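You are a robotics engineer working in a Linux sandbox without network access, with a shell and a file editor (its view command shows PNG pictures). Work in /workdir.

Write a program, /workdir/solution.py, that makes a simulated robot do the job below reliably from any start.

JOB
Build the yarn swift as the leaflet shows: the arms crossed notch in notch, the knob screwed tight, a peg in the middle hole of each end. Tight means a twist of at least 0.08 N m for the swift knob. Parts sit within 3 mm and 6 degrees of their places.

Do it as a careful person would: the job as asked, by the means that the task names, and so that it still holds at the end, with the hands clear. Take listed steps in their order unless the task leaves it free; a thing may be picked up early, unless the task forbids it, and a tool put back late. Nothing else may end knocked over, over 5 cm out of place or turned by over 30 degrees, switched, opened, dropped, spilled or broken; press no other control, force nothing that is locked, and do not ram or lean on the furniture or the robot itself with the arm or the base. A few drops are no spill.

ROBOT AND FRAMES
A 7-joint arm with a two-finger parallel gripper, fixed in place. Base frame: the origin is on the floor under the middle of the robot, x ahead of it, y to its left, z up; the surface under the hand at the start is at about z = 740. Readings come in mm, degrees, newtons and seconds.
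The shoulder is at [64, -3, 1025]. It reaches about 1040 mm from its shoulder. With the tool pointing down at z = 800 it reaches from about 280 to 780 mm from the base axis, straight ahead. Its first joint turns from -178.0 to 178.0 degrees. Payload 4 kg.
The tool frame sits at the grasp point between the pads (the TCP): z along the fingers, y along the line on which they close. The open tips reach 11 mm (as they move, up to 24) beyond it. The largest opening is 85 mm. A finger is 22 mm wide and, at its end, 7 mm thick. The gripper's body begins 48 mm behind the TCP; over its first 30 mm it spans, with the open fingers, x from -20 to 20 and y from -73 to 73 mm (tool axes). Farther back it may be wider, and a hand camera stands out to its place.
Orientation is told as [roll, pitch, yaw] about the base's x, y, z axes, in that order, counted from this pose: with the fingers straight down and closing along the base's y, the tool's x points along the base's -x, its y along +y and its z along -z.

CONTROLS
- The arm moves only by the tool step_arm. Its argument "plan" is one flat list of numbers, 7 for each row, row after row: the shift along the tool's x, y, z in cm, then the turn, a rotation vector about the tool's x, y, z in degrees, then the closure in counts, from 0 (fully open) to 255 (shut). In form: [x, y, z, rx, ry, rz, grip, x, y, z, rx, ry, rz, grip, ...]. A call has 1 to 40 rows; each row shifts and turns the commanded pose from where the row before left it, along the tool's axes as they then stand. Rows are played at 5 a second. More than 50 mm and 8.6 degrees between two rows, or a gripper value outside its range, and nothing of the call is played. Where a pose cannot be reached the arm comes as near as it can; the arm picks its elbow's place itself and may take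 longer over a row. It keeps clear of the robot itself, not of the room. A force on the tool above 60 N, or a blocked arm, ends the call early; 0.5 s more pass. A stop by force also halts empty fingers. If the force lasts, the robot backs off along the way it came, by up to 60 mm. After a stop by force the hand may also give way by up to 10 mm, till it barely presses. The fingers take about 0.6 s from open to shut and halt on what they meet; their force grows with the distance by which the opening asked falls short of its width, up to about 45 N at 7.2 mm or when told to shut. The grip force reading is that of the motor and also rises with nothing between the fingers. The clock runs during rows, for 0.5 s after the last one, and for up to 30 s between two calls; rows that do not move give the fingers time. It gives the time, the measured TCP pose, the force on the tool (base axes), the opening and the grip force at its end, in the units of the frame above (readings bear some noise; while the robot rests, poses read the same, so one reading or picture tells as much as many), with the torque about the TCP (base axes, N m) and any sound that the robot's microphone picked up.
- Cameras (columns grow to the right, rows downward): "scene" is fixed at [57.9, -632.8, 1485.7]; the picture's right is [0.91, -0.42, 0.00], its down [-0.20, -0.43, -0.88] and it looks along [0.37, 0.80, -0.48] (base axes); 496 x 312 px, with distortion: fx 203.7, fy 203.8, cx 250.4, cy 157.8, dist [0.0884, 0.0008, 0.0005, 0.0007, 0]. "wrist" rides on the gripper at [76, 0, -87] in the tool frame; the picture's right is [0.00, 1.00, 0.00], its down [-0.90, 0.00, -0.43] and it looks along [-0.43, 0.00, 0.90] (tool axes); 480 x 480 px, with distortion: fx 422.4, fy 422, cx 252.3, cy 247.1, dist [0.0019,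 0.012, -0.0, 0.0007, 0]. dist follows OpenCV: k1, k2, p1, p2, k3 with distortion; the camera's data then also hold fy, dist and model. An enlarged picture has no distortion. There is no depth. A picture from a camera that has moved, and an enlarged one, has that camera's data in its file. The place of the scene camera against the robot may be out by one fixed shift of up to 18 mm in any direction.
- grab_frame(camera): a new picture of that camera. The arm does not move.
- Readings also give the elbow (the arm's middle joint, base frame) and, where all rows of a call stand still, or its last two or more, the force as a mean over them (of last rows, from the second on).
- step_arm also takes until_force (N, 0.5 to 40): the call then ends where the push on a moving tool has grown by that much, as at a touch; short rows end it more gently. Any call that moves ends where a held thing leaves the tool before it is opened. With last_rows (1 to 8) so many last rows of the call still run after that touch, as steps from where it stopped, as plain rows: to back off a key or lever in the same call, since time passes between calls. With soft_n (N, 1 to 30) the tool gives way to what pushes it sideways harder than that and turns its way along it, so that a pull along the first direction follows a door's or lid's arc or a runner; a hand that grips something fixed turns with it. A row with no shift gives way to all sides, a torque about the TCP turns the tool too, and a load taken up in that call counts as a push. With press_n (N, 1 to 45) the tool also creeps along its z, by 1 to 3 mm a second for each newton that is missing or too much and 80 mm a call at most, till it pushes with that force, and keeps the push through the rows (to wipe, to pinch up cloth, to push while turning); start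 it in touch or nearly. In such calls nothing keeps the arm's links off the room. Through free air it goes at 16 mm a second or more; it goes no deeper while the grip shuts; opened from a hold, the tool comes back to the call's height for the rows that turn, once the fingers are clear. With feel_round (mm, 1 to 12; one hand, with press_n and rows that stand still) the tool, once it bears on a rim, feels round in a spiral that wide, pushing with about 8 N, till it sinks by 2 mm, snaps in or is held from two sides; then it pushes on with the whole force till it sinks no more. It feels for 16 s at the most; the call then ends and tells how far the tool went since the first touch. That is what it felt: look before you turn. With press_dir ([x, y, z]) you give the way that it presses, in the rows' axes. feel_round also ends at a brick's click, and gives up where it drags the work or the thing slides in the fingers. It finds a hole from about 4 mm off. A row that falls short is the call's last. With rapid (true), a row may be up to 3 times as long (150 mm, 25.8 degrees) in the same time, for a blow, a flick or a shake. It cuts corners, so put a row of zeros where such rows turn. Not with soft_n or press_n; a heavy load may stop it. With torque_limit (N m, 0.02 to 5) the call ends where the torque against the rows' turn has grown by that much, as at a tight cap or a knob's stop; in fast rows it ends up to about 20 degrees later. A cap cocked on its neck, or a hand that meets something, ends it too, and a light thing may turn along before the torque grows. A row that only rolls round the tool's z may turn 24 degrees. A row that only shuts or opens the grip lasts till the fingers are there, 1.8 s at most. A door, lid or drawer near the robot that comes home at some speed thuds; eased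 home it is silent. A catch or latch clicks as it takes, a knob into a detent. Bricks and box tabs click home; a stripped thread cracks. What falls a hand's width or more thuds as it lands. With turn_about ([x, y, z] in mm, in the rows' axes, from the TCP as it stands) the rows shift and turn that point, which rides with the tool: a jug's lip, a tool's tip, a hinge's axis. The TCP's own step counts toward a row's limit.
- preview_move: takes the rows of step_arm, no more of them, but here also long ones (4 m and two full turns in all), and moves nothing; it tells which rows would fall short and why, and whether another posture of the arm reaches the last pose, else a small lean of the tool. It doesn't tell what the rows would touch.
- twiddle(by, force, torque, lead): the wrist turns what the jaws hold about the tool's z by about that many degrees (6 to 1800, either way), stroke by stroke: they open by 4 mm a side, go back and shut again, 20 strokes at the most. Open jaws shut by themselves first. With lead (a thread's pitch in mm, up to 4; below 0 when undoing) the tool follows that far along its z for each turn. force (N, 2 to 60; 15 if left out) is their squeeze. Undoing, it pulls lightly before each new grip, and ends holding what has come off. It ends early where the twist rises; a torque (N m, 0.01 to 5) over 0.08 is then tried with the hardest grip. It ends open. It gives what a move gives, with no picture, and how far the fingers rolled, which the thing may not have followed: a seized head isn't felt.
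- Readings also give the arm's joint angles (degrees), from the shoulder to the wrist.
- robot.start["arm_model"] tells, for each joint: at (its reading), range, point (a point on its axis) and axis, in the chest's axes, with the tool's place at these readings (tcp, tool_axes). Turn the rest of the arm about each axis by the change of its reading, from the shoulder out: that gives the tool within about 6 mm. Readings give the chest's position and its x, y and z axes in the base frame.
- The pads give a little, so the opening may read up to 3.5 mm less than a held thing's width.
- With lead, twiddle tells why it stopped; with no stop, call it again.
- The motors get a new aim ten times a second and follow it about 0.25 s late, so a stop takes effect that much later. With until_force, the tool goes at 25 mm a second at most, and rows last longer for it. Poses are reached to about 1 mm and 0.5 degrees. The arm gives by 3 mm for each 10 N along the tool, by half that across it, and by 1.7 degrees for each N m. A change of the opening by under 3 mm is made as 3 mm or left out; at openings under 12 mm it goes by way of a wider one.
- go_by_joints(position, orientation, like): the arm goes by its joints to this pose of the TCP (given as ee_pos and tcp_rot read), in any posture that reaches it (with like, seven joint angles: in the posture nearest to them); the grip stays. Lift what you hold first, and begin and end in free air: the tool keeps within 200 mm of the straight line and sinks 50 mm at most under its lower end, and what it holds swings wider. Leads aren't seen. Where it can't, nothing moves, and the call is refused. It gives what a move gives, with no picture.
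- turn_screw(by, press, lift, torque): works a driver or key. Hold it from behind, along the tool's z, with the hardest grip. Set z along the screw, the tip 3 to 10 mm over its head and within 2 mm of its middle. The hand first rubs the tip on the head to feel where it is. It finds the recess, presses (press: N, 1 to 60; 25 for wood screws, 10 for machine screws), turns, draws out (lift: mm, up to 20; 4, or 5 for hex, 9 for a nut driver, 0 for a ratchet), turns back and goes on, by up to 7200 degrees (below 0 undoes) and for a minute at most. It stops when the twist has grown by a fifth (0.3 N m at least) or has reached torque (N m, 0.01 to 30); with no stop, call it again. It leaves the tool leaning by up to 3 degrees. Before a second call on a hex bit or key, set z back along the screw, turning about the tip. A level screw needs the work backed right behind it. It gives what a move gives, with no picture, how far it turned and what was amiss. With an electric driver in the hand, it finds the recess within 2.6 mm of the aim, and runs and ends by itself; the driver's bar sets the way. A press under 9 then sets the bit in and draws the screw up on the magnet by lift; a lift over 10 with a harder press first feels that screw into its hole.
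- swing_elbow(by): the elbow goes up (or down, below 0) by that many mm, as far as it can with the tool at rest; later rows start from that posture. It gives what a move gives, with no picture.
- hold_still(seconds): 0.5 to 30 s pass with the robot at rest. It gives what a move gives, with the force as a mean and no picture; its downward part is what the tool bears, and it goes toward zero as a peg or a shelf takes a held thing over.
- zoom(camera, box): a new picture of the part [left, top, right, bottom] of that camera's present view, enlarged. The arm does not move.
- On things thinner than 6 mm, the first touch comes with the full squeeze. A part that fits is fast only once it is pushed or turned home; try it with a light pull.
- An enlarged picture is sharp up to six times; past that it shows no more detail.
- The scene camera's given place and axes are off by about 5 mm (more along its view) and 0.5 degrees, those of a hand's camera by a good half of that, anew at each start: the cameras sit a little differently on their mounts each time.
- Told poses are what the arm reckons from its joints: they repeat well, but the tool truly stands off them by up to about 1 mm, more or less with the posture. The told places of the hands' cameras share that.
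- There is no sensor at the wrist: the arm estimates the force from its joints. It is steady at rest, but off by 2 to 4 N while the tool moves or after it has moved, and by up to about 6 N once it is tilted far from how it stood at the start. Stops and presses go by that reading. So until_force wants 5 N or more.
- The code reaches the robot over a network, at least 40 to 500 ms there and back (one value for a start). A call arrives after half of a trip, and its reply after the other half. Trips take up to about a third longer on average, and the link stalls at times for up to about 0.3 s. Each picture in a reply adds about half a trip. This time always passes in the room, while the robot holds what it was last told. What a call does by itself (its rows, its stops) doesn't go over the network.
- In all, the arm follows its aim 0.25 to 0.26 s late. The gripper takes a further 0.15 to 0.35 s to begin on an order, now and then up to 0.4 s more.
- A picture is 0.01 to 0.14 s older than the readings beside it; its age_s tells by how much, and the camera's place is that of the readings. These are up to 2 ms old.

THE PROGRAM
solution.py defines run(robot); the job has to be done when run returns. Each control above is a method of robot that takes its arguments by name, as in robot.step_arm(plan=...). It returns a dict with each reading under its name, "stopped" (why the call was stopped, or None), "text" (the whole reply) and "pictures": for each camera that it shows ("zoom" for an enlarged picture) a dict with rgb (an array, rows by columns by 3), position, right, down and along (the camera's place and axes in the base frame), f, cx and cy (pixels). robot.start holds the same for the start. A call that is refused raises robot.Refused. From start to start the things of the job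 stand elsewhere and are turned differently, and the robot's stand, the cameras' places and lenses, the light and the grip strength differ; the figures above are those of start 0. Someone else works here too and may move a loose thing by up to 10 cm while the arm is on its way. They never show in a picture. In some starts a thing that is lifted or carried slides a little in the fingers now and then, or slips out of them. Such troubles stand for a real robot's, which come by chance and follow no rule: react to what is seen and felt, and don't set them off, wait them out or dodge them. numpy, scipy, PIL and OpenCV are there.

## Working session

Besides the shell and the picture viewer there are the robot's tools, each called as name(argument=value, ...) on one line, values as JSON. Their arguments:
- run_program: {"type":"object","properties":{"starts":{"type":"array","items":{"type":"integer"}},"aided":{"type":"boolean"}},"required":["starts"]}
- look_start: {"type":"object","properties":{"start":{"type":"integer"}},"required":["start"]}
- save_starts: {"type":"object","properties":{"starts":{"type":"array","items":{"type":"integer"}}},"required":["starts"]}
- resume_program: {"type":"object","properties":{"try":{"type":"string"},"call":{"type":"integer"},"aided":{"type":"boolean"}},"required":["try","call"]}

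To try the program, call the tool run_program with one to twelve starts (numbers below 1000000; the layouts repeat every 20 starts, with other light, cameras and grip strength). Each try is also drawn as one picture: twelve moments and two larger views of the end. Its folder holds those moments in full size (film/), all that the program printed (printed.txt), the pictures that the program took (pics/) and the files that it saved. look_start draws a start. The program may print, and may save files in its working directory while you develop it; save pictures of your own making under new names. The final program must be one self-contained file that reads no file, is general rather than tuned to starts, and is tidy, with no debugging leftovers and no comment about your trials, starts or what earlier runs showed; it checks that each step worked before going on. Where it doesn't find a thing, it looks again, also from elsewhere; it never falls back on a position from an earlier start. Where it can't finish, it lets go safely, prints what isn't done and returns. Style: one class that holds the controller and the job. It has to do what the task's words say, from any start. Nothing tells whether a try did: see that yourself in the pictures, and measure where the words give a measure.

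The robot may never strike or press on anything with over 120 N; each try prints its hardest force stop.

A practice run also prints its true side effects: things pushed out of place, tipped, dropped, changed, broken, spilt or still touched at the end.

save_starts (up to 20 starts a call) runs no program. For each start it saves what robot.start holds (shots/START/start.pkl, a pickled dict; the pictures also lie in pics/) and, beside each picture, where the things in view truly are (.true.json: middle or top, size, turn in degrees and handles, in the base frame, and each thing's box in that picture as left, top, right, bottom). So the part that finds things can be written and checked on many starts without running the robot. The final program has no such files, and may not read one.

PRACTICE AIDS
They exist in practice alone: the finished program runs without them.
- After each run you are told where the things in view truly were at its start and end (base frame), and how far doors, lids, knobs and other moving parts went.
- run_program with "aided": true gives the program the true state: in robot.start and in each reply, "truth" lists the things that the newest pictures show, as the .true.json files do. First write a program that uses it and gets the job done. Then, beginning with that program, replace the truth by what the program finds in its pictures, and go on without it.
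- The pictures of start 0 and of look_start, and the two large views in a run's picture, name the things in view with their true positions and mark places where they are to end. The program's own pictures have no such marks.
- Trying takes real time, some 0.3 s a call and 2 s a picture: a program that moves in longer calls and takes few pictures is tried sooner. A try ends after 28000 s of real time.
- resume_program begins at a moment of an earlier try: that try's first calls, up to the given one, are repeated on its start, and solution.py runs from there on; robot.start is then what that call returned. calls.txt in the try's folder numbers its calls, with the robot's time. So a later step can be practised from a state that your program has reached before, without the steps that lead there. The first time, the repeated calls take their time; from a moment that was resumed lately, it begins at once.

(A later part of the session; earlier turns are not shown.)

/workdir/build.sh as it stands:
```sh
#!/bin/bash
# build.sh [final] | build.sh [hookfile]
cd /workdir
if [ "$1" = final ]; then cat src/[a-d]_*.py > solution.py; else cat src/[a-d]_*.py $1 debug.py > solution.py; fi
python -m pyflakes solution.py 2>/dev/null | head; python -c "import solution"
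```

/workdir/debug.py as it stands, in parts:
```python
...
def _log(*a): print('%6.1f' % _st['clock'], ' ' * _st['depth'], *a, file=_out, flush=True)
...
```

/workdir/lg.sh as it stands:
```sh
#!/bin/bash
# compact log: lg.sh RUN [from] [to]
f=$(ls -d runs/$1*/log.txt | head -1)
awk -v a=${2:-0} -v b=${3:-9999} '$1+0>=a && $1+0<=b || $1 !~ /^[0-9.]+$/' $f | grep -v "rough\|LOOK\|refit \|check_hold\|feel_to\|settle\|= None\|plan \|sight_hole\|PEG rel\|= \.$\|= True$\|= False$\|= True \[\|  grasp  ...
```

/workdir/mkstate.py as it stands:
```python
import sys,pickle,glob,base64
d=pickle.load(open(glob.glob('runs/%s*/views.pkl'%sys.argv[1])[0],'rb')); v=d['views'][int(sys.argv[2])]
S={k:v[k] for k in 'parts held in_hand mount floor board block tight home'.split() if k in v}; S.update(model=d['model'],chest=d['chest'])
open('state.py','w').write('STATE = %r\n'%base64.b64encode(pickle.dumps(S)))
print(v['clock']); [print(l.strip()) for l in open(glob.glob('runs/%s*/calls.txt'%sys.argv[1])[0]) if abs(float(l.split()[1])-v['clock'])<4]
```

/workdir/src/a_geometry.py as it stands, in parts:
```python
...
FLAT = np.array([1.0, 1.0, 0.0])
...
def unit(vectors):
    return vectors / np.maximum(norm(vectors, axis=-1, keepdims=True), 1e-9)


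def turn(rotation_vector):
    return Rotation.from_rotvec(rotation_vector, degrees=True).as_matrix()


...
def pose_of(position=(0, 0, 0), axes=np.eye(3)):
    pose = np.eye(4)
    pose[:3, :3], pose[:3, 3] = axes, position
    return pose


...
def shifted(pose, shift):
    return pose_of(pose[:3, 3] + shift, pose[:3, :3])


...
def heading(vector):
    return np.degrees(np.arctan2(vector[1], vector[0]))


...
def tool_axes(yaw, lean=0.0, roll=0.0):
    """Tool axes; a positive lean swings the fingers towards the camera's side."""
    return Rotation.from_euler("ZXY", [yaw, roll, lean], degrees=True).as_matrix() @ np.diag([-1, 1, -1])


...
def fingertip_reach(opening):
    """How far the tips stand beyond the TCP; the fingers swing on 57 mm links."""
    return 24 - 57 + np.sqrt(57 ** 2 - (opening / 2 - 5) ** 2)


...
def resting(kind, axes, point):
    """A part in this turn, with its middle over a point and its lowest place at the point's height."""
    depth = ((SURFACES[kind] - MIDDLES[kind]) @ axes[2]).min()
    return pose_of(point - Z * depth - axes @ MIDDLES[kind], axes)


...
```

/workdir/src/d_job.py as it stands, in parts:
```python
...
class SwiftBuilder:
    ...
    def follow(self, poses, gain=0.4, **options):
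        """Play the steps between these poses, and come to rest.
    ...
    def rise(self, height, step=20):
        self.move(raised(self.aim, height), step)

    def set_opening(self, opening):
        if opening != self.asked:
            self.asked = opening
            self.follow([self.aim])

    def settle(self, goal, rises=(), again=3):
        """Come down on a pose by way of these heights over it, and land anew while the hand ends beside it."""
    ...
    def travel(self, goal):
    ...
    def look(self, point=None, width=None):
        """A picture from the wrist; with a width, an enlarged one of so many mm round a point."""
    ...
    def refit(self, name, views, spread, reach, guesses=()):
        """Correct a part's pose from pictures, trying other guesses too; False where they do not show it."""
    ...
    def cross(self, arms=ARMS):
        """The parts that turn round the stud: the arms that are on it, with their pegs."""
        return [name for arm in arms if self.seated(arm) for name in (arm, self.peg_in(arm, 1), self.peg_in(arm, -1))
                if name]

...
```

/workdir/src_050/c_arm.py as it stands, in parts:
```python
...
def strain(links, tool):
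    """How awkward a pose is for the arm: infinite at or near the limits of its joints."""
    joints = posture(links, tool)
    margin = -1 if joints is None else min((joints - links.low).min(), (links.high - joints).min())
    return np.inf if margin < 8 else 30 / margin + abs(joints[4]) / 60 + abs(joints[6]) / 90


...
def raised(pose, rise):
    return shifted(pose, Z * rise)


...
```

```bash
cd /workdir && sed -i 's/| sed .s\/  \*/| grep -v "^  *File\\|^  *try: r\\|~^^\\|^  *raise\\|^LookupError\\|^$" &/' lg.sh; ./lg.sh 055 | grep -v "= False sc\|\[551"
```

```text
 310.9 look_round
 321.8 find lower arm
 388.4 = True sc 0.90 n 238 [488.85 222.72 757.81] [-2.58 -2.69 57.18] h135.2 err [ 0.8 -0.3 -0.2] tilt 180 yaw -45.0
 397.1 fit_arm lower arm
 397.1 park lower arm
 397.1 uncover lower arm
 397.1 park upper arm
 397.1 drag upper arm .
 397.1 drag upper arm .
 397.1 drag upper arm .
 397.1 shove upper arm .
 423.0 look_round
 434.8 find upper arm
 455.1 = True sc 0.88 n 268 [501.54 170.54 757.98] [ -0. 0. -57.3] h135.0 err [ 0.5 -0.5 -0. ] tilt 180 yaw -45.0
 455.1 = True sc 0.88 n 268 [501.54 170.54 757.98] [ -0. 0. -57.3] h135.0 err [ 0.5 -0.5 -0. ] tilt 180 yaw -45.0
 455.1 park lower arm
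 455.1 uncover lower arm
 455.1 park upper arm
 455.1 drag upper arm .
 468.4 = True sc 0.94 n 70 [501.41 170.04 757.96] [ -0.03 0.03 -57.3 ] h135.1 err [ 0.4 -1. -0. ] tilt 180 yaw -45.0
 472.1 = True sc 0.93 n 68 [501.66 170.4 757.97] [ -0.04 0.03 -57.3 ] h135.0 err [ 0.7 -0.6 -0. ] tilt 180 yaw -45.0
 478.6 release
 482.6 look_round
 496.1 find upper arm
 517.2 = True sc 0.96 n 253 [474.93 143.89 757.69] [ 2.16 2.01 -57.22] h134.5 err [ 0.9 -0.1 -0.3] tilt 180 yaw -45.0
 525.9 = True sc 0.87 n 109 [488.97 222.38 757.82] [-2.59 -2.66 57.18] h135.0 err [ 1. -0.6 -0.2] tilt 180 yaw -45.0
 529.5 = True sc 0.80 n 72 [488.78 222.43 757.78] [-2.61 -2.63 57.18] h135.0 err [ 0.8 -0.6 -0.2] tilt 180 yaw -45.0
 539.8 in hand [70.88 -0.18 19. ] [ 0.59 0.1 -57.3 ] sc 0.78 w 26.0 err [ 0. -0.6 1.2] tilt 178 yaw -45.0
 542.7 in hand [70.92 -0.2 18.66] [ 0.46 -0.02 -57.3 ] sc 0.74 w 26.0 err [ 0.4 -0.8 1.2] tilt 178 yaw -45.0
 558.1 release
 562.3 fit_arm upper arm
 565.4 = True sc 0.93 n 102 [475.17 143.92 757.79] [ 2.07 2.09 -57.22] h134.5 err [ 1.2 -0.1 -0.2] tilt 180 yaw -45.0
 569.0 = True sc 0.96 n 48 [474.91 143.65 757.85] [ 2.06 2.09 -57.22] h134.6 err [ 0.9 -0.4 -0.2] tilt 180 yaw -45.0
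 575.0 in hand [32.05 -0.32 17.96] [ 0.22 0.01 57.3 ] sc 0.90 w 26.5 err [ 0.9 -0.1 0.8] tilt 179 yaw -45.0
 582.3 in hand [31.98 -0.3 18.08] [ 0.1 0.01 57.3 ] sc 0.81 w 26.0 err [ 0.6 -0. 0.5] tilt 178 yaw 45.0
 595.6 = False [ 0.07 0.08 8.68 -0.08 0.06 -0.02] F [-0.5, 0.3, 0.8]
 624.1 STOP stopped in row 2: it sank and bears again, or is held from two sides None [527.7, 261.1, 824.7] [0.8, 0.8, 1.0] 
 641.1 release
 645.9 = True sc 0.88 n 77 [552.35 282.38 808.58] [ 0.26 0.29 -57.3 ] h-138.5 err [1.3 0.4 1.6] tilt 180 yaw 42.0
 645.9 !! fit_arm RuntimeError('the upper arm does not sit on the stud') 
 645.9 let_go
 652.0 look_round
 661.1 find upper arm
 682.4 fit_arm lower arm
 689.2 = True sc 0.74 n 82 [550.93 281.65 806.43] [-0.76 0.71 57.29] h-138.4 err [-0.1 -0.3 -0.6] tilt 180 yaw 42.0
 696.0 find lower arm
 726.5 = True sc 0.67 n 30 [550.25 280.37 807. ] [-1.65 1.88 57.25] h-138.5 err [-0.7 -1.6 -0. ] tilt 180 yaw 42.0
 732.6 in hand [32.95 0.4 16.65] [ 0.31 0.04 -57.3 ] sc 0.20 w 26.0 err [-0.7 -1.1 4.4] tilt 176 yaw 41.0
 740.1 in hand [33.63 -0.02 15.31] [ 12.63 0.07 -55.89] sc 0.25 w 26.0 err [-0. -0.2 5.9] tilt 177 yaw -44.0
 751.0 = False [-0.18 0.4 29.69 -0.13 0.19 -0.12] F [0.0, -0.1, 1.6]
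 806.7 in hand [34.44 -0. 16.22] [ 15.09 0.05 -55.28] sc 0.77 w 26.0 err [-1.1 0.9 4.9] tilt 173 yaw -45.0
 806.7 = True sc 0.77 n 65 [550.99 280.98 748.99] [-0. -0. 57.3] h0.0 err [ 1. -1. -0.] tilt 0 yaw -45.0
 815.3 = False [ 0.06 0.54 32.24 -0.4 -0.2 -0.11] F [0.2, -0.6, 1.4]
 859.3 STOP stopped in row 2: it sank and bears again, or is held from two sides None [522.7, 308.7, 833.7] [-0.5, 0.9, 1.3] 
 864.0 in hand [35. -0.09 18.41] [ 18.26 0.05 -54.31] sc 0.81 w 26.0 err [-0.3 0. 6.5] tilt 173 yaw -45.0
 874.2 = False [-0.04 0.44 30.11 -0.11 -0.05 -0.03] F [-1.4, 0.3, 0.7]
 929.6 in hand [35.68 0.05 18.45] [ 18.22 0.05 -54.33] sc 0.79 w 26.0 err [-0.4 0.1 7.3] tilt 172 yaw -45.0
 941.4 = False [-0.07 0.62 28.97 -0.07 -0.01 -0.01] F [0.7, 0.1, 0.7]
 981.4 STOP stopped in row 2: it sank and bears again, or is held from two sides None [523.2, 309.9, 832.4] [-0.8, 0.5, 1.9] 
 983.8 !! fit_arm RuntimeError('the lower arm does not go on the stud') 
 983.8 let_go
 983.8 put_down
 987.2 in hand [36.08 0.04 17.9 ] [ 18.01 0.07 -54.39] sc 0.78 w 26.0 err [0. 0.5 8. ] tilt 172 yaw -45.0
 992.8 release 30
 998.9 find lower arm
1019.6 = True sc 0.95 n 237 [450.7 221.07 758.21] [ 2.18 2.21 -57.22] h134.8 err [0.7 0.1 0.2] tilt 180 yaw -45.0
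1029.3 look_round
1038.5 find upper arm
1057.0 = True sc 0.91 n 250 [552.48 280.52 797.76] [ -0.65 -0.19 -57.3 ] h117.6 err [ 0.5 -0.5 -0.2] tilt 180 yaw -62.0
1057.0 find lower arm
1079.4 = True sc 0.94 n 309 [450.3 220.74 757.98] [ -0. 0. -57.3] h134.8 err [ 0.3 -0.3 -0. ] tilt 180 yaw -45.0
1079.4 = True sc 0.94 n 309 [450.3 220.74 757.98] [ -0. 0. -57.3] h134.8 err [ 0.3 -0.3 -0. ] tilt 180 yaw -45.0
1079.4 fit_arm lower arm
1079.4 park lower arm
1086.9 = True sc 0.92 n 71 [552.07 280.08 797.74] [ -0.68 -0.14 -57.3 ] h117.6 err [ 0.1 -0.9 -0.3] tilt 180 yaw -62.0
1090.5 = True sc 0.92 n 32 [552.27 280.17 797.76] [ -0.68 -0.14 -57.3 ] h117.7 err [ 0.3 -0.8 -0.2] tilt 180 yaw -62.0
1096.6 in hand [31.23 -0.15 31.12] [-19.24 0.04 53.97] sc 0.90 w 26.0 err [ 0. -1.2 1.1] tilt 180 yaw -62.0
1096.6 put_down
1122.7 in hand [31.13 0.26 32.89] [-19.83 0.11 53.76] sc 0.76 w 26.0 err [-2.9 -3.5 1.3] tilt 111 yaw -50.0
1128.3 release 30
1133.7 find lower arm
1161.3 = True sc 0.95 n 231 [483.52 139.77 758.1 ] [ 1.98 1.74 -57.24] h132.6 err [ 0.5 -0.2 0.1] tilt 180 yaw -47.0
1161.3 park lower arm
1161.3 uncover lower arm
1161.3 park upper arm
1161.3 drag lower arm .
1171.4 = True sc 0.93 n 72 [483.03 139.41 758.04] [ 1.9 1.81 -57.24] h132.7 err [ 0. -0.6 0. ] tilt 180 yaw -47.0
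1175.1 = True sc 0.89 n 69 [483.21 139.44 758.06] [ 1.91 1.8 -57.24] h132.7 err [ 0.2 -0.6 0.1] tilt 180 yaw -47.0
1183.0 release
1187.2 look_round
1200.8 find lower arm
1221.0 = True sc 0.90 n 254 [481.7 99.53 757.99] [ 0. -0. -57.3] h132.9 err [ 0.7 -0.5 -0. ] tilt 180 yaw -47.0
1221.0 = True sc 0.90 n 254 [481.7 99.53 757.99] [ 0. -0. -57.3] h132.9 err [ 0.7 -0.5 -0. ] tilt 180 yaw -47.0
1221.0 park lower arm
1229.6 = True sc 0.92 n 83 [481.53 99.31 757.98] [ -0. 0. -57.3] h132.9 err [ 0.5 -0.7 -0. ] tilt 180 yaw -47.0
1233.2 = True sc 0.93 n 46 [481.38 99.33 758. ] [ -0. 0. -57.3] h132.8 err [ 0.4 -0.7 0. ] tilt 180 yaw -47.0
1239.1 in hand [30.83 -0. 31.36] [-19.62 -0.14 53.84] sc 0.78 w 26.0 err [ 0.7 -1.2 0.6] tilt 180 yaw -47.0
1239.1 put_down
1265.1 in hand [31.52 0.28 30.24] [-18.62 -0.08 54.19] sc 0.72 w 26.0 err [-1.7 -1.9 0.2] tilt 112 yaw -45.0
1270.7 release 30
1276.3 find lower arm
1303.7 = True sc 0.90 n 243 [480.99 139.44 757.99] [ -0. 0. -57.3] h135.0 err [-0. -0.6 -0. ] tilt 180 yaw -45.0
1303.7 = True sc 0.90 n 243 [480.99 139.44 757.99] [ -0. 0. -57.3] h135.0 err [-0. -0.6 -0. ] tilt 180 yaw -45.0
1303.7 park lower arm
1303.7 uncover lower arm
1303.7 park upper arm
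1303.7 drag lower arm .
1314.3 = True sc 0.97 n 72 [480.85 138.99 758. ] [ 0. -0. -57.3] h135.0 err [-0.2 -1. 0. ] tilt 180 yaw -45.0
1317.9 = True sc 0.96 n 69 [480.95 139.21 758.03] [ 0.01 -0.01 -57.3 ] h134.9 err [-0.1 -0.8 0. ] tilt 180 yaw -45.0
1324.1 release
1328.1 look_round
1341.9 = True sc 0.91 n 176 [552.06 280.72 748.99] [-0. -0. 57.3] h0.0 err [ 1.1 -0.3 -0. ] tilt 0 yaw -45.0
1341.9 find lower arm
1364.2 = True sc 0.90 n 258 [453.31 110.89 757.99] [ 0. -0. -57.3] h135.0 err [ 0.3 -0.1 -0. ] tilt 180 yaw -45.0
1364.2 = True sc 0.90 n 258 [453.31 110.89 757.99] [ 0. -0. -57.3] h135.0 err [ 0.3 -0.1 -0. ] tilt 180 yaw -45.0
1364.2 park lower arm
1374.3 = True sc 0.91 n 83 [452.93 110.42 757.96] [ -0.03 0.03 -57.3 ] h135.0 err [-0.1 -0.6 -0. ] tilt 180 yaw -45.0
1377.9 = True sc 0.87 n 46 [453.2 110.61 757.96] [ -0.04 0.03 -57.3 ] h134.9 err [ 0.2 -0.4 -0. ] tilt 180 yaw -45.0
1383.8 in hand [30.81 -0.07 31. ] [-19.12 0.26 54.02] sc 0.72 w 26.0 err [ 0.6 -0.8 -0.1] tilt 180 yaw -45.0
1383.8 put_down
1410.6 in hand [31.32 0.3 31.86] [-19.15 0.29 54. ] sc 0.76 w 26.0 err [-2.4 -2.7 1. ] tilt 112 yaw -48.0
1416.3 release 30
1422.0 find lower arm
1450.6 = True sc 0.95 n 233 [482.61 138.82 757.92] [ 1.78 1.75 -57.25] h132.7 err [ 0.6 -0.2 -0.1] tilt 180 yaw -47.0
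1450.6 park lower arm
1450.6 uncover lower arm
1450.6 park upper arm
1450.6 drag lower arm .
1460.9 = True sc 0.96 n 74 [482.68 138.74 757.93] [ 1.78 1.74 -57.25] h132.8 err [ 0.7 -0.3 -0.1] tilt 180 yaw -47.0
1464.5 = True sc 0.94 n 69 [482.56 138.53 757.97] [ 1.81 1.69 -57.25] h132.8 err [ 0.6 -0.5 -0. ] tilt 180 yaw -47.0
1471.2 release
1475.2 look_round
1489.1 find lower arm
1509.9 = True sc 0.90 n 258 [481.17 98.98 757.99] [ 0.01 -0.01 -57.3 ] h132.9 err [ 0.2 -1. -0. ] tilt 180 yaw -47.0
1509.9 = True sc 0.90 n 258 [481.17 98.98 757.99] [ 0.01 -0.01 -57.3 ] h132.9 err [ 0.2 -1. -0. ] tilt 180 yaw -47.0
1509.9 park lower arm
1519.0 = True sc 0.94 n 83 [481.04 98.95 757.98] [ -0.01 0.01 -57.3 ] h133.0 err [ 0. -1.1 -0. ] tilt 180 yaw -47.0
1522.6 = True sc 0.91 n 46 [481.3 98.87 757.98] [ -0.02 0.01 -57.3 ] h132.8 err [ 0.3 -1.1 -0. ] tilt 180 yaw -47.0
1528.4 in hand [30.94 0.11 31.77] [-19.47 0.03 53.89] sc 0.81 w 26.0 err [ 0.8 -1.1 0.1] tilt 180 yaw -47.0
1528.4 put_down
1554.4 in hand [31.08 0.32 32.88] [-19.75 0.11 53.79] sc 0.77 w 26.0 err [-2.8 -3.5 1.3] tilt 112 yaw -48.0
1560.1 release 30
1565.5 find lower arm
1594.0 = True sc 0.95 n 231 [482.33 138.74 758.09] [ 2.26 2.17 -57.21] h132.9 err [ 0.3 -0.3 0.1] tilt 180 yaw -47.0
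1594.0 park lower arm
1594.0 uncover lower arm
1594.0 park upper arm
1594.0 drag lower arm .
1604.9 = True sc 0.95 n 72 [482.05 138.2 758.1 ] [ 2.25 2.17 -57.21] h133.0 err [ 0.1 -0.8 0.1] tilt 180 yaw -47.0
1608.5 = True sc 0.94 n 69 [482.01 138.3 758.11] [ 2.25 2.15 -57.22] h133.0 err [ 0. -0.7 0.1] tilt 180 yaw -47.0
1619.4 release
1623.9 look_round
1637.8 find lower arm
1660.4 = True sc 0.90 n 257 [480.54 99.29 757.99] [ 0. -0. -57.3] h132.8 err [ 0.5 -0.7 -0. ] tilt 180 yaw -47.0
1660.4 = True sc 0.90 n 257 [480.54 99.29 757.99] [ 0. -0. -57.3] h132.8 err [ 0.5 -0.7 -0. ] tilt 180 yaw -47.0
1660.4 let_go
1668.8 look_round
1678.0 fit_arm lower arm
1678.0 park lower arm
1687.4 = True sc 0.92 n 82 [480.66 99.1 758. ] [ -0.01 0.01 -57.3 ] h132.8 err [ 0.7 -0.9 -0. ] tilt 180 yaw -47.0
1691.0 = True sc 0.93 n 46 [480.62 99.04 758.01] [ -0.01 0.01 -57.3 ] h132.7 err [ 0.6 -1. 0. ] tilt 180 yaw -47.0
1701.2 in hand [30.88 -0.17 31.67] [-18.96 -0.13 54.07] sc 0.74 w 26.0 err [ 0.7 -1. -0. ] tilt 180 yaw -47.0
1701.2 put_down
1727.3 in hand [29.41 0.26 35.05] [-22.75 -0.01 52.59] sc 0.77 w 26.0 err [-2.3 -3.9 0.9] tilt 112 yaw -49.0
1733.0 release 30
1738.8 find lower arm
1769.5 = True sc 0.96 n 233 [478.68 137.31 757.95] [ 2.04 2.01 -57.23] h133.5 err [ 0.7 0.3 -0.1] tilt 180 yaw -46.0
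1769.5 park lower arm
1779.8 = True sc 0.91 n 82 [478.79 136.94 757.89] [ 2. 2.05 -57.23] h133.6 err [ 0.8 -0.1 -0.1] tilt 180 yaw -46.0
1788.0 = True sc 0.90 n 46 [478.7 136.59 757.89] [ 2. 2.05 -57.23] h133.4 err [ 0.7 -0.4 -0.1] tilt 180 yaw -46.0
1797.5 = False [ -4. -3.8 -23. -1.74 2.1 -0.1 ] F [1.9, -1.0, -0.9]
1798.8 release
1802.9 !! lift RuntimeError('the lower arm is caught') 
1802.9 let_go
1814.6 look_round
1823.8 = True sc 0.90 n 176 [552.08 280.96 748.99] [-0. -0. 57.3] h0.0 err [ 1.1 -0. -0. ] tilt 0 yaw -45.0
1823.8 find upper arm
1848.2 = True sc 0.93 n 308 [454.35 224.98 757.99] [ 0. -0. -57.3] h135.9 err [ 0.4 -0. -0. ] tilt 180 yaw -44.0
1848.2 = True sc 0.93 n 308 [454.35 224.98 757.99] [ 0. -0. -57.3] h135.9 err [ 0.4 -0. -0. ] tilt 180 yaw -44.0
1848.2 find lower arm
1874.8 = True sc 0.93 n 268 [480.89 140.03 757.99] [ 0. -0. -57.3] h134.0 err [-0.1 0. -0. ] tilt 180 yaw -46.0
1874.8 = True sc 0.93 n 268 [480.89 140.03 757.99] [ 0. -0. -57.3] h134.0 err [-0.1 0. -0. ] tilt 180 yaw -46.0
1874.8 fit_arm lower arm
1874.8 park lower arm
1874.8 uncover lower arm
1874.8 park upper arm
1888.3 = True sc 0.94 n 109 [480.97 139.7 757.94] [ -0.02 0.02 -57.3 ] h134.0 err [-0. -0.3 -0.1] tilt 180 yaw -46.0
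1896.6 = True sc 0.89 n 72 [480.94 139.43 757.97] [ -0.03 0.01 -57.3 ] h134.0 err [-0.1 -0.6 -0. ] tilt 180 yaw -46.0
1902.0 in hand [69.87 0.06 16.95] [ 0.05 -0.09 57.3 ] sc 0.88 w 26.0 err [ 0.7 -1.2 -1.5] tilt 180 yaw -46.0
1902.0 put_down
1904.3 in hand [69.93 0.12 16.57] [ 0.23 -0.1 57.3 ] sc 0.86 w 26.0 err [ 0.5 -0.9 -0.3] tilt 180 yaw -45.0
1910.0 release 30
1915.5 = True sc 0.96 n 109 [466.43 126.92 758.24] [ -0.02 -0. -57.3 ] h135.0 err [ 0.4 -1.1 0.2] tilt 180 yaw -45.0
1915.5 = True sc 0.96 n 109 [466.49 126.88 757.99] [ 0.01 -0.01 -57.3 ] h135.0 err [ 0.5 -1.1 -0. ] tilt 180 yaw -45.0
1915.5 park lower arm
1915.5 uncover lower arm
1915.5 park upper arm
1942.8 = True sc 0.93 n 95 [466.52 127.26 758.02] [ 0.01 -0.01 -57.3 ] h135.0 err [ 0.5 -0.7 0. ] tilt 180 yaw -45.0
1946.4 = True sc 0.96 n 48 [466.63 127.21 758.08] [ 0. -0.01 -57.3 ] h134.9 err [ 0.6 -0.8 0.1] tilt 180 yaw -45.0
1952.3 in hand [31.77 -0.19 16.61] [-0.05 -0.34 57.3 ] sc 0.91 w 26.0 err [ 1.2 -0.1 0.6] tilt 180 yaw -45.0
1952.3 put_down
1954.4 in hand [31.78 -0.2 16.6 ] [-0.07 -0.35 57.3 ] sc 0.93 w 26.0 err [ 0.2 -0.3 0.3] tilt 180 yaw -45.0
1958.7 release 30
1964.4 = True sc 0.94 n 97 [466.55 126.55 758.7 ] [ -0.09 -0.31 -57.3 ] h134.8 err [ 0.5 -0.5 0.7] tilt 180 yaw -45.0
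1964.4 = True sc 0.93 n 97 [466.39 126.75 757.99] [ -0.01 0.01 -57.3 ] h134.8 err [ 0.4 -0.2 -0. ] tilt 180 yaw -45.0
1964.4 park lower arm
1964.4 uncover lower arm
1964.4 park upper arm
1983.9 = True sc 0.94 n 97 [466.37 126.59 758.03] [ -0.02 0.01 -57.3 ] h134.8 err [ 0.4 -0.4 0. ] tilt 180 yaw -45.0
1987.5 = True sc 0.96 n 48 [466.4 126.32 758.07] [ -0.02 0.02 -57.3 ] h134.8 err [ 0.4 -0.7 0.1] tilt 180 yaw -45.0
1994.5 in hand [32.04 -0.09 16.82] [ 0.19 0.09 57.3 ] sc 0.92 w 26.0 err [ 0.4 -0.6 0.9] tilt 180 yaw -45.0
1994.5 put_down
1996.6 in hand [32.06 -0.1 16.82] [ 0.12 0.08 57.3 ] sc 0.95 w 26.0 err [ 0.6 -1. -0.1] tilt 180 yaw -45.0
2000.9 release 30
2006.3 = True sc 0.94 n 100 [466.26 126.54 758.19] [ -0.15 -0.21 -57.3 ] h134.8 err [ 0.3 -0.5 0.2] tilt 180 yaw -45.0
2006.3 = True sc 0.94 n 100 [466.23 126.61 757.99] [ -0. 0. -57.3] h134.8 err [ 0.2 -0.4 -0. ] tilt 180 yaw -45.0
2006.3 park lower arm
2006.3 uncover lower arm
2006.3 park upper arm
2026.6 = True sc 0.93 n 102 [466.17 126.73 758.04] [ -0.04 0.04 -57.3 ] h134.8 err [ 0.2 -0.3 0. ] tilt 180 yaw -45.0
2030.2 = True sc 0.96 n 48 [466.38 126.44 758.1 ] [ -0.05 0.04 -57.3 ] h134.8 err [ 0.4 -0.6 0.1] tilt 180 yaw -45.0
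2040.0 in hand [32.21 -0.06 16.58] [ 0.13 0.01 57.3 ] sc 0.92 w 26.0 err [ 0.5 -0.5 0.9] tilt 180 yaw -45.0
2040.0 put_down
2042.2 in hand [32.25 -0.08 16.54] [ 0.27 -0.01 57.3 ] sc 0.94 w 26.0 err [ 0.9 -0.8 0. ] tilt 180 yaw -45.0
2046.4 release 30
2051.9 = True sc 0.94 n 97 [466.51 126.44 758.53] [ -0. -0.17 -57.3 ] h134.8 err [ 0.5 -0.6 0.5] tilt 180 yaw -45.0
2051.9 = True sc 0.93 n 97 [466.38 126.6 757.99] [ -0.01 0. -57.3 ] h134.8 err [ 0.4 -0.4 -0. ] tilt 180 yaw -45.0
2051.9 park lower arm
2051.9 uncover lower arm
2051.9 park upper arm
2073.0 = True sc 0.93 n 97 [466.45 126.66 758.02] [ -0.02 0.02 -57.3 ] h134.8 err [ 0.5 -0.3 0. ] tilt 180 yaw -45.0
2076.6 = True sc 0.96 n 48 [466.29 126.68 758.07] [ -0.03 0.02 -57.3 ] h134.8 err [ 0.3 -0.3 0.1] tilt 180 yaw -45.0
2082.8 in hand [32.51 -0.08 16.7 ] [ 0.27 -0.01 57.3 ] sc 0.93 w 26.0 err [ 1. -0.2 0.4] tilt 180 yaw -45.0
2082.8 put_down
2084.9 in hand [32.52 -0.09 16.72] [ 0.23 -0.02 57.3 ] sc 0.93 w 26.0 err [ 0.5 -0.4 0.2] tilt 180 yaw -45.0
2089.1 release 30
2095.0 = True sc 0.95 n 100 [466.4 126.02 758.69] [ 0.02 -0.28 -57.3 ] h135.3 err [ 0.4 -1. 0.7] tilt 180 yaw -45.0
2095.0 = True sc 0.94 n 99 [466.25 126.19 757.98] [ 0. -0. -57.3] h135.3 err [ 0.2 -0.8 -0. ] tilt 180 yaw -45.0
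2095.0 park lower arm
2095.0 uncover lower arm
2095.0 park upper arm
2115.2 = True sc 0.93 n 97 [465.96 126.14 757.99] [ 0.02 -0.02 -57.3 ] h135.3 err [-0. -0.9 -0. ] tilt 180 yaw -45.0
2118.8 = True sc 0.98 n 48 [466.16 126.14 758.03] [ 0.01 -0.02 -57.3 ] h135.3 err [ 0.2 -0.9 0. ] tilt 180 yaw -45.0
2124.7 in hand [31.95 -0.08 16.79] [ 0.25 -0.05 57.3 ] sc 0.93 w 26.0 err [ 0.1 -0.3 -0.1] tilt 180 yaw -45.0
2124.7 put_down
2126.8 in hand [31.99 -0.1 16.76] [ 0.23 -0.06 57.3 ] sc 0.94 w 26.0 err [ 0.3 -0.4 0.8] tilt 180 yaw -45.0
2131.1 release 30
2136.8 = True sc 0.94 n 100 [466.52 126.44 758.67] [ -0.01 -0.25 -57.3 ] h135.3 err [ 0.5 -0.6 0.7] tilt 180 yaw -45.0
2136.8 = True sc 0.93 n 99 [466.36 126.62 757.99] [ -0. 0. -57.3] h135.3 err [ 0.4 -0.4 -0. ] tilt 180 yaw -45.0
2136.8 park lower arm
2136.8 uncover lower arm
2136.8 park upper arm
2157.8 = True sc 0.94 n 99 [466.35 126.57 758. ] [ 0. -0.01 -57.3 ] h135.3 err [ 0.3 -0.4 -0. ] tilt 180 yaw -45.0
2161.4 = True sc 0.96 n 47 [466.02 126.52 758.04] [ 0. -0.01 -57.3 ] h135.3 err [ 0. -0.5 0. ] tilt 180 yaw -45.0
2170.3 in hand [32.35 -0.09 16.71] [ 0.15 -0.11 57.3 ] sc 0.93 w 26.0 err [-0. -0.9 0.3] tilt 180 yaw -45.0
2170.3 put_down
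2172.5 in hand [32.43 -0.1 16.61] [ 0.17 -0.12 57.3 ] sc 0.95 w 26.0 err [ 0.9 -0.8 0.3] tilt 180 yaw -45.0
2178.1 release 30
2183.5 = True sc 0.94 n 97 [466.32 126.38 758.51] [ 0. -0.2 -57.3] h135.4 err [ 0.3 -0.6 0.5] tilt 180 yaw -45.0
2183.5 = True sc 0.93 n 97 [466.2 126.51 757.99] [ -0. 0. -57.3] h135.4 err [ 0.2 -0.5 -0. ] tilt 180 yaw -45.0
2183.5 park lower arm
2183.5 uncover lower arm
2183.5 park upper arm
2205.1 = True sc 0.94 n 97 [466.35 126.31 758.01] [ 0.01 -0.01 -57.3 ] h135.4 err [ 0.3 -0.7 0. ] tilt 180 yaw -45.0
2208.7 = True sc 0.97 n 48 [466.33 126.36 758.05] [ 0. -0.01 -57.3 ] h135.3 err [ 0.3 -0.6 0. ] tilt 180 yaw -45.0
2214.6 in hand [31.99 -0.12 16.94] [ 0.19 -0.12 57.3 ] sc 0.93 w 26.0 err [ 0.9 -0.1 0.4] tilt 180 yaw -45.0
2214.6 put_down
2216.8 in hand [32.03 -0.11 16.92] [ 0.2 -0.12 57.3 ] sc 0.94 w 26.0 err [ 0.4 -0.4 0.2] tilt 180 yaw -45.0
2221.0 release 30
2226.4 = True sc 0.94 n 97 [466.65 126.42 758.61] [ -0.02 -0.32 -57.3 ] h135.2 err [ 0.6 -0.6 0.6] tilt 180 yaw -45.0
2226.4 = True sc 0.93 n 97 [466.53 126.57 757.98] [ 0.01 -0.01 -57.3 ] h135.2 err [ 0.5 -0.4 -0. ] tilt 180 yaw -45.0
2226.4 let_go
2234.7 look_round
2243.9 = True sc 0.90 n 176 [552.17 280.8 748.99] [-0. -0. 57.3] h0.0 err [ 1.2 -0.2 -0. ] tilt 0 yaw -45.0
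2243.9 find upper arm
2267.4 = True sc 0.96 n 242 [466.38 127.05 757.97] [ 1.58 1.5 -57.26] h135.3 err [ 0.4 0.1 -0. ] tilt 180 yaw -45.0
2267.4 fit_arm lower arm
2267.4 park lower arm
2267.4 uncover lower arm
2267.4 park upper arm
2298.0 = True sc 0.94 n 100 [466.54 126.93 758.04] [ 1.53 1.54 -57.26] h135.3 err [ 0.5 -0.1 0. ] tilt 180 yaw -45.0
2301.6 = True sc 0.97 n 48 [466.63 126.85 758.1 ] [ 1.52 1.54 -57.26] h135.3 err [ 0.6 -0.2 0.1] tilt 180 yaw -45.0
2307.2 in hand [32.25 -0.31 17.56] [ 0.23 -0.06 57.3 ] sc 0.94 w 26.0 err [0.6 0.1 0. ] tilt 180 yaw -45.0
2307.2 put_down
2309.3 in hand [32.26 -0.3 17.63] [ 0.2 -0.04 57.3 ] sc 0.95 w 26.0 err [ 0.9 -0.4 0.9] tilt 178 yaw -45.0
2315.0 release 30
2320.9 = True sc 0.94 n 102 [466.19 125.67 758.59] [ 0.1 -0.19 -57.3 ] h134.7 err [ 1.2 -0.3 0.6] tilt 180 yaw -45.0
2320.9 = True sc 0.93 n 102 [466.06 125.79 757.98] [ 0.01 -0.01 -57.3 ] h134.7 err [ 1.1 -0.2 -0. ] tilt 180 yaw -45.0
2320.9 park lower arm
2320.9 uncover lower arm
2320.9 park upper arm
2342.8 = True sc 0.93 n 95 [465.87 125.74 757.99] [ 0.02 -0.02 -57.3 ] h134.7 err [ 0.9 -0.3 -0. ] tilt 180 yaw -45.0
2346.4 = True sc 0.97 n 47 [465.82 125.64 758.03] [ 0.01 -0.02 -57.3 ] h134.7 err [ 0.8 -0.4 0. ] tilt 180 yaw -45.0
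2353.8 in hand [32.01 -0.03 16.62] [ 0.36 -0.05 57.3 ] sc 0.91 w 26.0 err [ 0.6 -1.1 1. ] tilt 180 yaw -45.0
2353.8 put_down
2355.9 in hand [32.02 -0.06 16.63] [ 0.31 -0.06 57.3 ] sc 0.95 w 26.0 err [ 0.4 -0.6 0.7] tilt 180 yaw -45.0
2360.2 release 30
2365.9 = True sc 0.94 n 100 [466.66 126.08 758.52] [ 0.07 -0.28 -57.3 ] h134.8 err [ 0.7 -0.9 0.5] tilt 180 yaw -45.0
2365.9 = True sc 0.93 n 99 [466.57 126.18 757.98] [ 0.01 -0.01 -57.3 ] h134.8 err [ 0.6 -0.8 -0. ] tilt 180 yaw -45.0
2365.9 park lower arm
2365.9 uncover lower arm
2365.9 park upper arm
2387.2 = True sc 0.94 n 100 [466.63 126.23 757.97] [ 0.04 -0.05 -57.3 ] h134.8 err [ 0.6 -0.8 -0. ] tilt 180 yaw -45.0
2390.8 = True sc 0.95 n 48 [466.43 126.25 758.01] [ 0.04 -0.05 -57.3 ] h134.7 err [ 0.4 -0.7 0. ] tilt 180 yaw -45.0
2396.7 in hand [31.9 -0.03 16.63] [-0.15 -0.11 57.3 ] sc 0.94 w 26.0 err [ 0.2 -0.6 0.8] tilt 180 yaw -45.0
2396.7 put_down
2398.9 in hand [31.92 -0.04 16.63] [-0.16 -0.11 57.3 ] sc 0.93 w 26.0 err [ 1.1 -0.8 0.3] tilt 180 yaw -45.0
2403.1 release 30
2408.5 = True sc 0.94 n 97 [466.65 126.32 758.51] [ 0. -0.16 -57.3 ] h134.8 err [ 0.7 -0.7 0.5] tilt 180 yaw -45.0
2408.5 = True sc 0.93 n 97 [466.52 126.46 757.99] [ -0.01 0.01 -57.3 ] h134.8 err [ 0.5 -0.5 -0. ] tilt 180 yaw -45.0
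2408.5 park lower arm
2408.5 uncover lower arm
2408.5 park upper arm
2428.6 = True sc 0.94 n 100 [466.65 126.47 758.02] [ -0.01 0.01 -57.3 ] h134.7 err [ 0.7 -0.5 0. ] tilt 180 yaw -45.0
2432.2 = True sc 0.96 n 48 [466.64 126.57 758.08] [ -0.02 0.01 -57.3 ] h134.7 err [ 0.6 -0.4 0.1] tilt 180 yaw -45.0
2439.2 in hand [32.17 -0.24 16.44] [-0.13 -0.12 57.3 ] sc 0.93 w 26.0 err [ 0.8 -0.7 0.7] tilt 180 yaw -45.0
2439.2 put_down
2441.4 in hand [32.25 -0.25 16.39] [-0.03 -0.12 57.3 ] sc 0.94 w 26.0 err [ 0.4 -0.2 0.3] tilt 180 yaw -45.0
2447.0 release 30
2452.5 = True sc 0.94 n 95 [465.9 125.97 758.61] [ 0.07 -0.17 -57.3 ] h134.7 err [ 0.9 -0. 0.6] tilt 180 yaw -45.0
2452.5 = True sc 0.93 n 95 [465.75 126.12 757.99] [ -0. 0. -57.3] h134.7 err [ 0.8 0.1 -0. ] tilt 180 yaw -45.0
2452.5 park lower arm
2452.5 uncover lower arm
2452.5 park upper arm
2473.7 = True sc 0.93 n 99 [465.85 125.92 758.03] [ -0.02 0.02 -57.3 ] h134.6 err [ 0.8 -0.1 0. ] tilt 180 yaw -45.0
2477.3 = True sc 0.96 n 47 [465.75 126.09 758.09] [ -0.02 0.02 -57.3 ] h134.7 err [0.8 0.1 0.1] tilt 180 yaw -45.0
2487.4 in hand [32.18 -0.06 16.25] [ 0.22 0.11 57.3 ] sc 0.93 w 26.0 err [ 0.7 -0.2 0.5] tilt 180 yaw -45.0
2487.4 put_down
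2489.6 in hand [32.19 -0.09 16.26] [ 0.22 0.1 57.3 ] sc 0.93 w 26.0 err [ 0.8 -0.6 0.6] tilt 180 yaw -45.0
2495.2 release 30
2500.6 !! release SystemError('too long') Traceback (most recent call last):
 self.rise(HOVER - back)
 self.move(raised(self.aim, height), step)
 return self.follow(line(self.aim, goal, step), **options)
 stopped = self.note(self.robot.step_arm(plan=np.ravel(rows[first:first + 40]).tolist(), **options))
 if _st['clock'] > globals().get('LIMIT', 1500): raise SystemError('too long')
 ^^^^^^^^^^^^^^^^^^^^^^^^^^^^^
SystemError: too long
2500.6 Traceback (most recent call last):
 if 'HOOK' in globals() and HOOK(b): return
 try: b.run()
 self.build()
 self.fit_arm(name)
 chosen, stud = self.fetch(name, goals), STUD_TOP - WASHER_TOP
 self.take(name, goals)
 self.uncover(name)
 if self.park(other):
 self.put_down()
 view = self.release(30)
 self.rise(HOVER - back)
 self.move(raised(self.aim, height), step)
 return self.follow(line(self.aim, goal, step), **options)
 stopped = self.note(self.robot.step_arm(plan=np.ravel(rows[first:first + 40]).tolist(), **options))
 if _st['clock'] > globals().get('LIMIT', 1500): raise SystemError('too long')
 ^^^^^^^^^^^^^^^^^^^^^^^^^^^^^
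SystemError: too long
2500.6 cpu 588.806293245
```

```bash
cd /workdir && rm -rf runs/*/pics; grep -n "fit_arm lower" -B3 runs/051_start15/log.txt | head -5 | cut -c1-100; n=$(grep -B12 -m1 "fit_arm lower" runs/051_start15/log.txt | grep LOOK | tail -1 | awk '{print $3}'); echo $n; python mkstate.py 051_start15 $((n+1)); cat > h_x.py <<'EOF'
LIMIT=5000
def TT(b):
    d=b.robot.grab_frame(camera='wrist'); _st['truth']=d.get('truth') or _st['truth']
    return min((t for t in d['truth'] if t['name']=='swift arm'),key=lambda t:norm(t['centre']-b.parts['upper arm'][:3,3]))
def HOOK(b):
    name='upper arm'; b.rise(30)
    for k,(opening,drop,late) in enumerate([(85,3.5,1.5),(85,3.5,1.5),(0,3.5,1.5),(0,3.5,1.5),(85,5,3),(85,5,3),(85,2.5,0.5),(85,2.5,0.5),(0,5,3),(0,5,3)]):
        p=b.parts[name]; flat=abs(p[2,2])>.7
        way=unit(np.cross(Z,p[:3,0])); way*=np.sign(way@b.board[:3,1])*(1 if flat else -1)
        w,h=(26,18) if flat else (18,26)
        c=(p[:3,3]+28*p[:3,0])*FLAT+Z*b.floor
        pivot=c+way*(w/2+late); arm=-w*way+(h-drop)*Z
        axes=tool_axes(heading(p[:3,0])) 
        if not np.isfinite(strain(b.links,pose_of(c+Z*50,axes))): axes=tool_axes(heading(p[:3,0])+180)
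        def tool(q): return pose_of(q+Z*fingertip_reach(opening)+way*(opening/2 if opening else -7),axes)
        ax=np.cross(Z,way); end=np.degrees(np.arctan2(w,h))+14
        arc=[tool(pivot+turn(ax*a)@arm) for a in np.linspace(0,end,16)]
        start=shifted(arc[0],-way*(late+3))
        b.set_opening(opening); b.travel(raised(start,60)); b.settle(start,(10,4))
        r=b.follow([b.aim,shifted(start,way*2)]+arc); f=b.force
        b.rise(90); t=TT(b); _log('RES',k,opening,drop,late,flat,r,f,t['centre'],t['yaw'],t['tilt'])
        b.set_opening(85)
        if abs(abs(t['tilt']-90)<45)==flat: b.parts[name]=resting('arm',turn(ax*90)@p[:3,:3],(p[:3,3]+way*22)*FLAT+Z*b.floor)
        b.parts[name]=shifted(b.parts[name],way*(way@(t['centre']-b.parts[name][:3,3])))
        b.refit(name,[b.look()],(2,2,.02,.02,.02,2),3)
    return True
EOF
./build.sh "state.py h_x.py"
```

```text
76-  82.9     refit knob . . 3
77-  82.9       = True sc 0.89 n 120 [683.17  52.04 748.96] ax [-0.  -0.  57.3] h 0.5 err [-0.8  0. 
78-  82.9      = True sc 0.89 n 120 [683.17  52.04 748.96] ax [-0.  -0.  57.3] h 0.5 err [-0.8  0.  
79:  82.9  fit_arm lower arm
15
91.8
36 91.8 s step_arm
37 91.9 s grab_frame
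38 95.4 s step_arm
39 95.5 s grab_frame
```

```bash
cd /workdir && ls && cat h_x.py && wc -l src/*.py && df -h . | tail -1
```

```text
an_peg.py
an_peg2.py
an_peg3.py
an_servo.py
an_settle.py
base.py
build.sh
debug.py
dev.py
ea.py
ed.py
es.sh
exp_carry.py
exp_drop.py
exp_rel.py
exp_rock.py
g1.py
g2.py
h_none.py
h_servo.py
h_x.py
last.sh
lg.sh
log.txt
mkstate.py
mo.py
model.py
mont.py
pics
prof.py
runs
shots
solution.py
src
src_031
src_036
src_038
src_050
start0
state.py
t.py
t2.py
t3.py
t4.py
t5.py
t6.py
t7.py
t_cal.py
t_det.py
t_z.py
t_z2.py
t_z3.py
t_z4.py
v
vis0.py
LIMIT=5000
def TT(b):
    d=b.robot.grab_frame(camera='wrist'); _st['truth']=d.get('truth') or _st['truth']
    return min((t for t in d['truth'] if t['name']=='swift arm'),key=lambda t:norm(t['centre']-b.parts['upper arm'][:3,3]))
def HOOK(b):
    name='upper arm'; b.rise(30)
    for k,(opening,drop,late) in enumerate([(85,3.5,1.5),(85,3.5,1.5),(0,3.5,1.5),(0,3.5,1.5),(85,5,3),(85,5,3),(85,2.5,0.5),(85,2.5,0.5),(0,5,3),(0,5,3)]):
        p=b.parts[name]; flat=abs(p[2,2])>.7
        way=unit(np.cross(Z,p[:3,0])); way*=np.sign(way@b.board[:3,1])*(1 if flat else -1)
        w,h=(26,18) if flat else (18,26)
        c=(p[:3,3]+28*p[:3,0])*FLAT+Z*b.floor
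        pivot=c+way*(w/2+late); arm=-w*way+(h-drop)*Z
        axes=tool_axes(heading(p[:3,0])) 
        if not np.isfinite(strain(b.links,pose_of(c+Z*50,axes))): axes=tool_axes(heading(p[:3,0])+180)
        def tool(q): return pose_of(q+Z*fingertip_reach(opening)+way*(opening/2 if opening else -7),axes)
        ax=np.cross(Z,way); end=np.degrees(np.arctan2(w,h))+14
        arc=[tool(pivot+turn(ax*a)@arm) for a in np.linspace(0,end,16)]
        start=shifted(arc[0],-way*(late+3))
        b.set_opening(opening); b.travel(raised(start,60)); b.settle(start,(10,4))
        r=b.follow([b.aim,shifted(start,way*2)]+arc); f=b.force
        b.rise(90); t=TT(b); _log('RES',k,opening,drop,late,flat,r,f,t['centre'],t['yaw'],t['tilt'])
        b.set_opening(85)
        if abs(abs(t['tilt']-90)<45)==flat: b.parts[name]=resting('arm',turn(ax*90)@p[:3,:3],(p[:3,3]+way*22)*FLAT+Z*b.floor)
        b.parts[name]=shifted(b.parts[name],way*(way@(t['centre']-b.parts[name][:3,3])))
        b.refit(name,[b.look()],(2,2,.02,.02,.02,2),3)
    return True
  318 src/a_geometry.py
  260 src/b_vision.py
   63 src/c_arm.py
 1120 src/d_job.py
 1761 total
/dev/vda        252G  3.7G   78G   5% /
```

resume_program(try="051_start15", call=37, aided=true)

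```text
start 15: the program ran to its end; ended at 265 s after 115 calls; force stops 3, the hardest at 71 N; side effects: none; picture: runs/056_start15/film.png
truly, at the start (base frame, mm): swift arm middle [360.0, 162.0, 758.0], turned -45.0 degrees; swift arm middle [400.0, 202.0, 758.0], turned -45.0 degrees; swift peg middle [261.0, 410.0, 802.0], turned -45.0 degrees; swift peg middle [218.0, 452.0, 802.0], turned -45.0 degrees; swift peg middle [310.0, 459.0, 802.0], turned -45.0 degrees; swift peg middle [268.0, 501.0, 802.0], turned -45.0 degrees; swift knob middle [684.0, 52.0, 762.0], turned 111.0 degrees; swift foot middle [480.0, 282.0, 785.0], turned -45.0 degrees; yarn swift project board middle [455.0, 258.0, 752.0], turned -45.0 degrees; yarn swift leaflet middle [690.0, 530.0, 873.0], turned -42.0 degrees
truly, at the end (base frame, mm): swift arm middle [360.0, 162.0, 758.0], turned -45.0 degrees; swift arm middle [424.0, 226.0, 758.0], turned -52.0 degrees; swift peg middle [261.0, 409.0, 802.0], turned -45.0 degrees; swift peg middle [218.0, 452.0, 802.0], turned -45.0 degrees; swift peg middle [310.0, 459.0, 802.0], turned -45.0 degrees; swift peg middle [268.0, 501.0, 802.0], turned -45.0 degrees; swift knob middle [684.0, 52.0, 762.0], turned 111.0 degrees; yarn swift project board middle [455.0, 257.0, 752.0], turned -45.0 degrees; swift foot middle [490.0, 282.0, 785.0], turned -50.0 degrees; yarn swift leaflet middle [690.0, 530.0, 873.0], turned -42.0 degrees
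```

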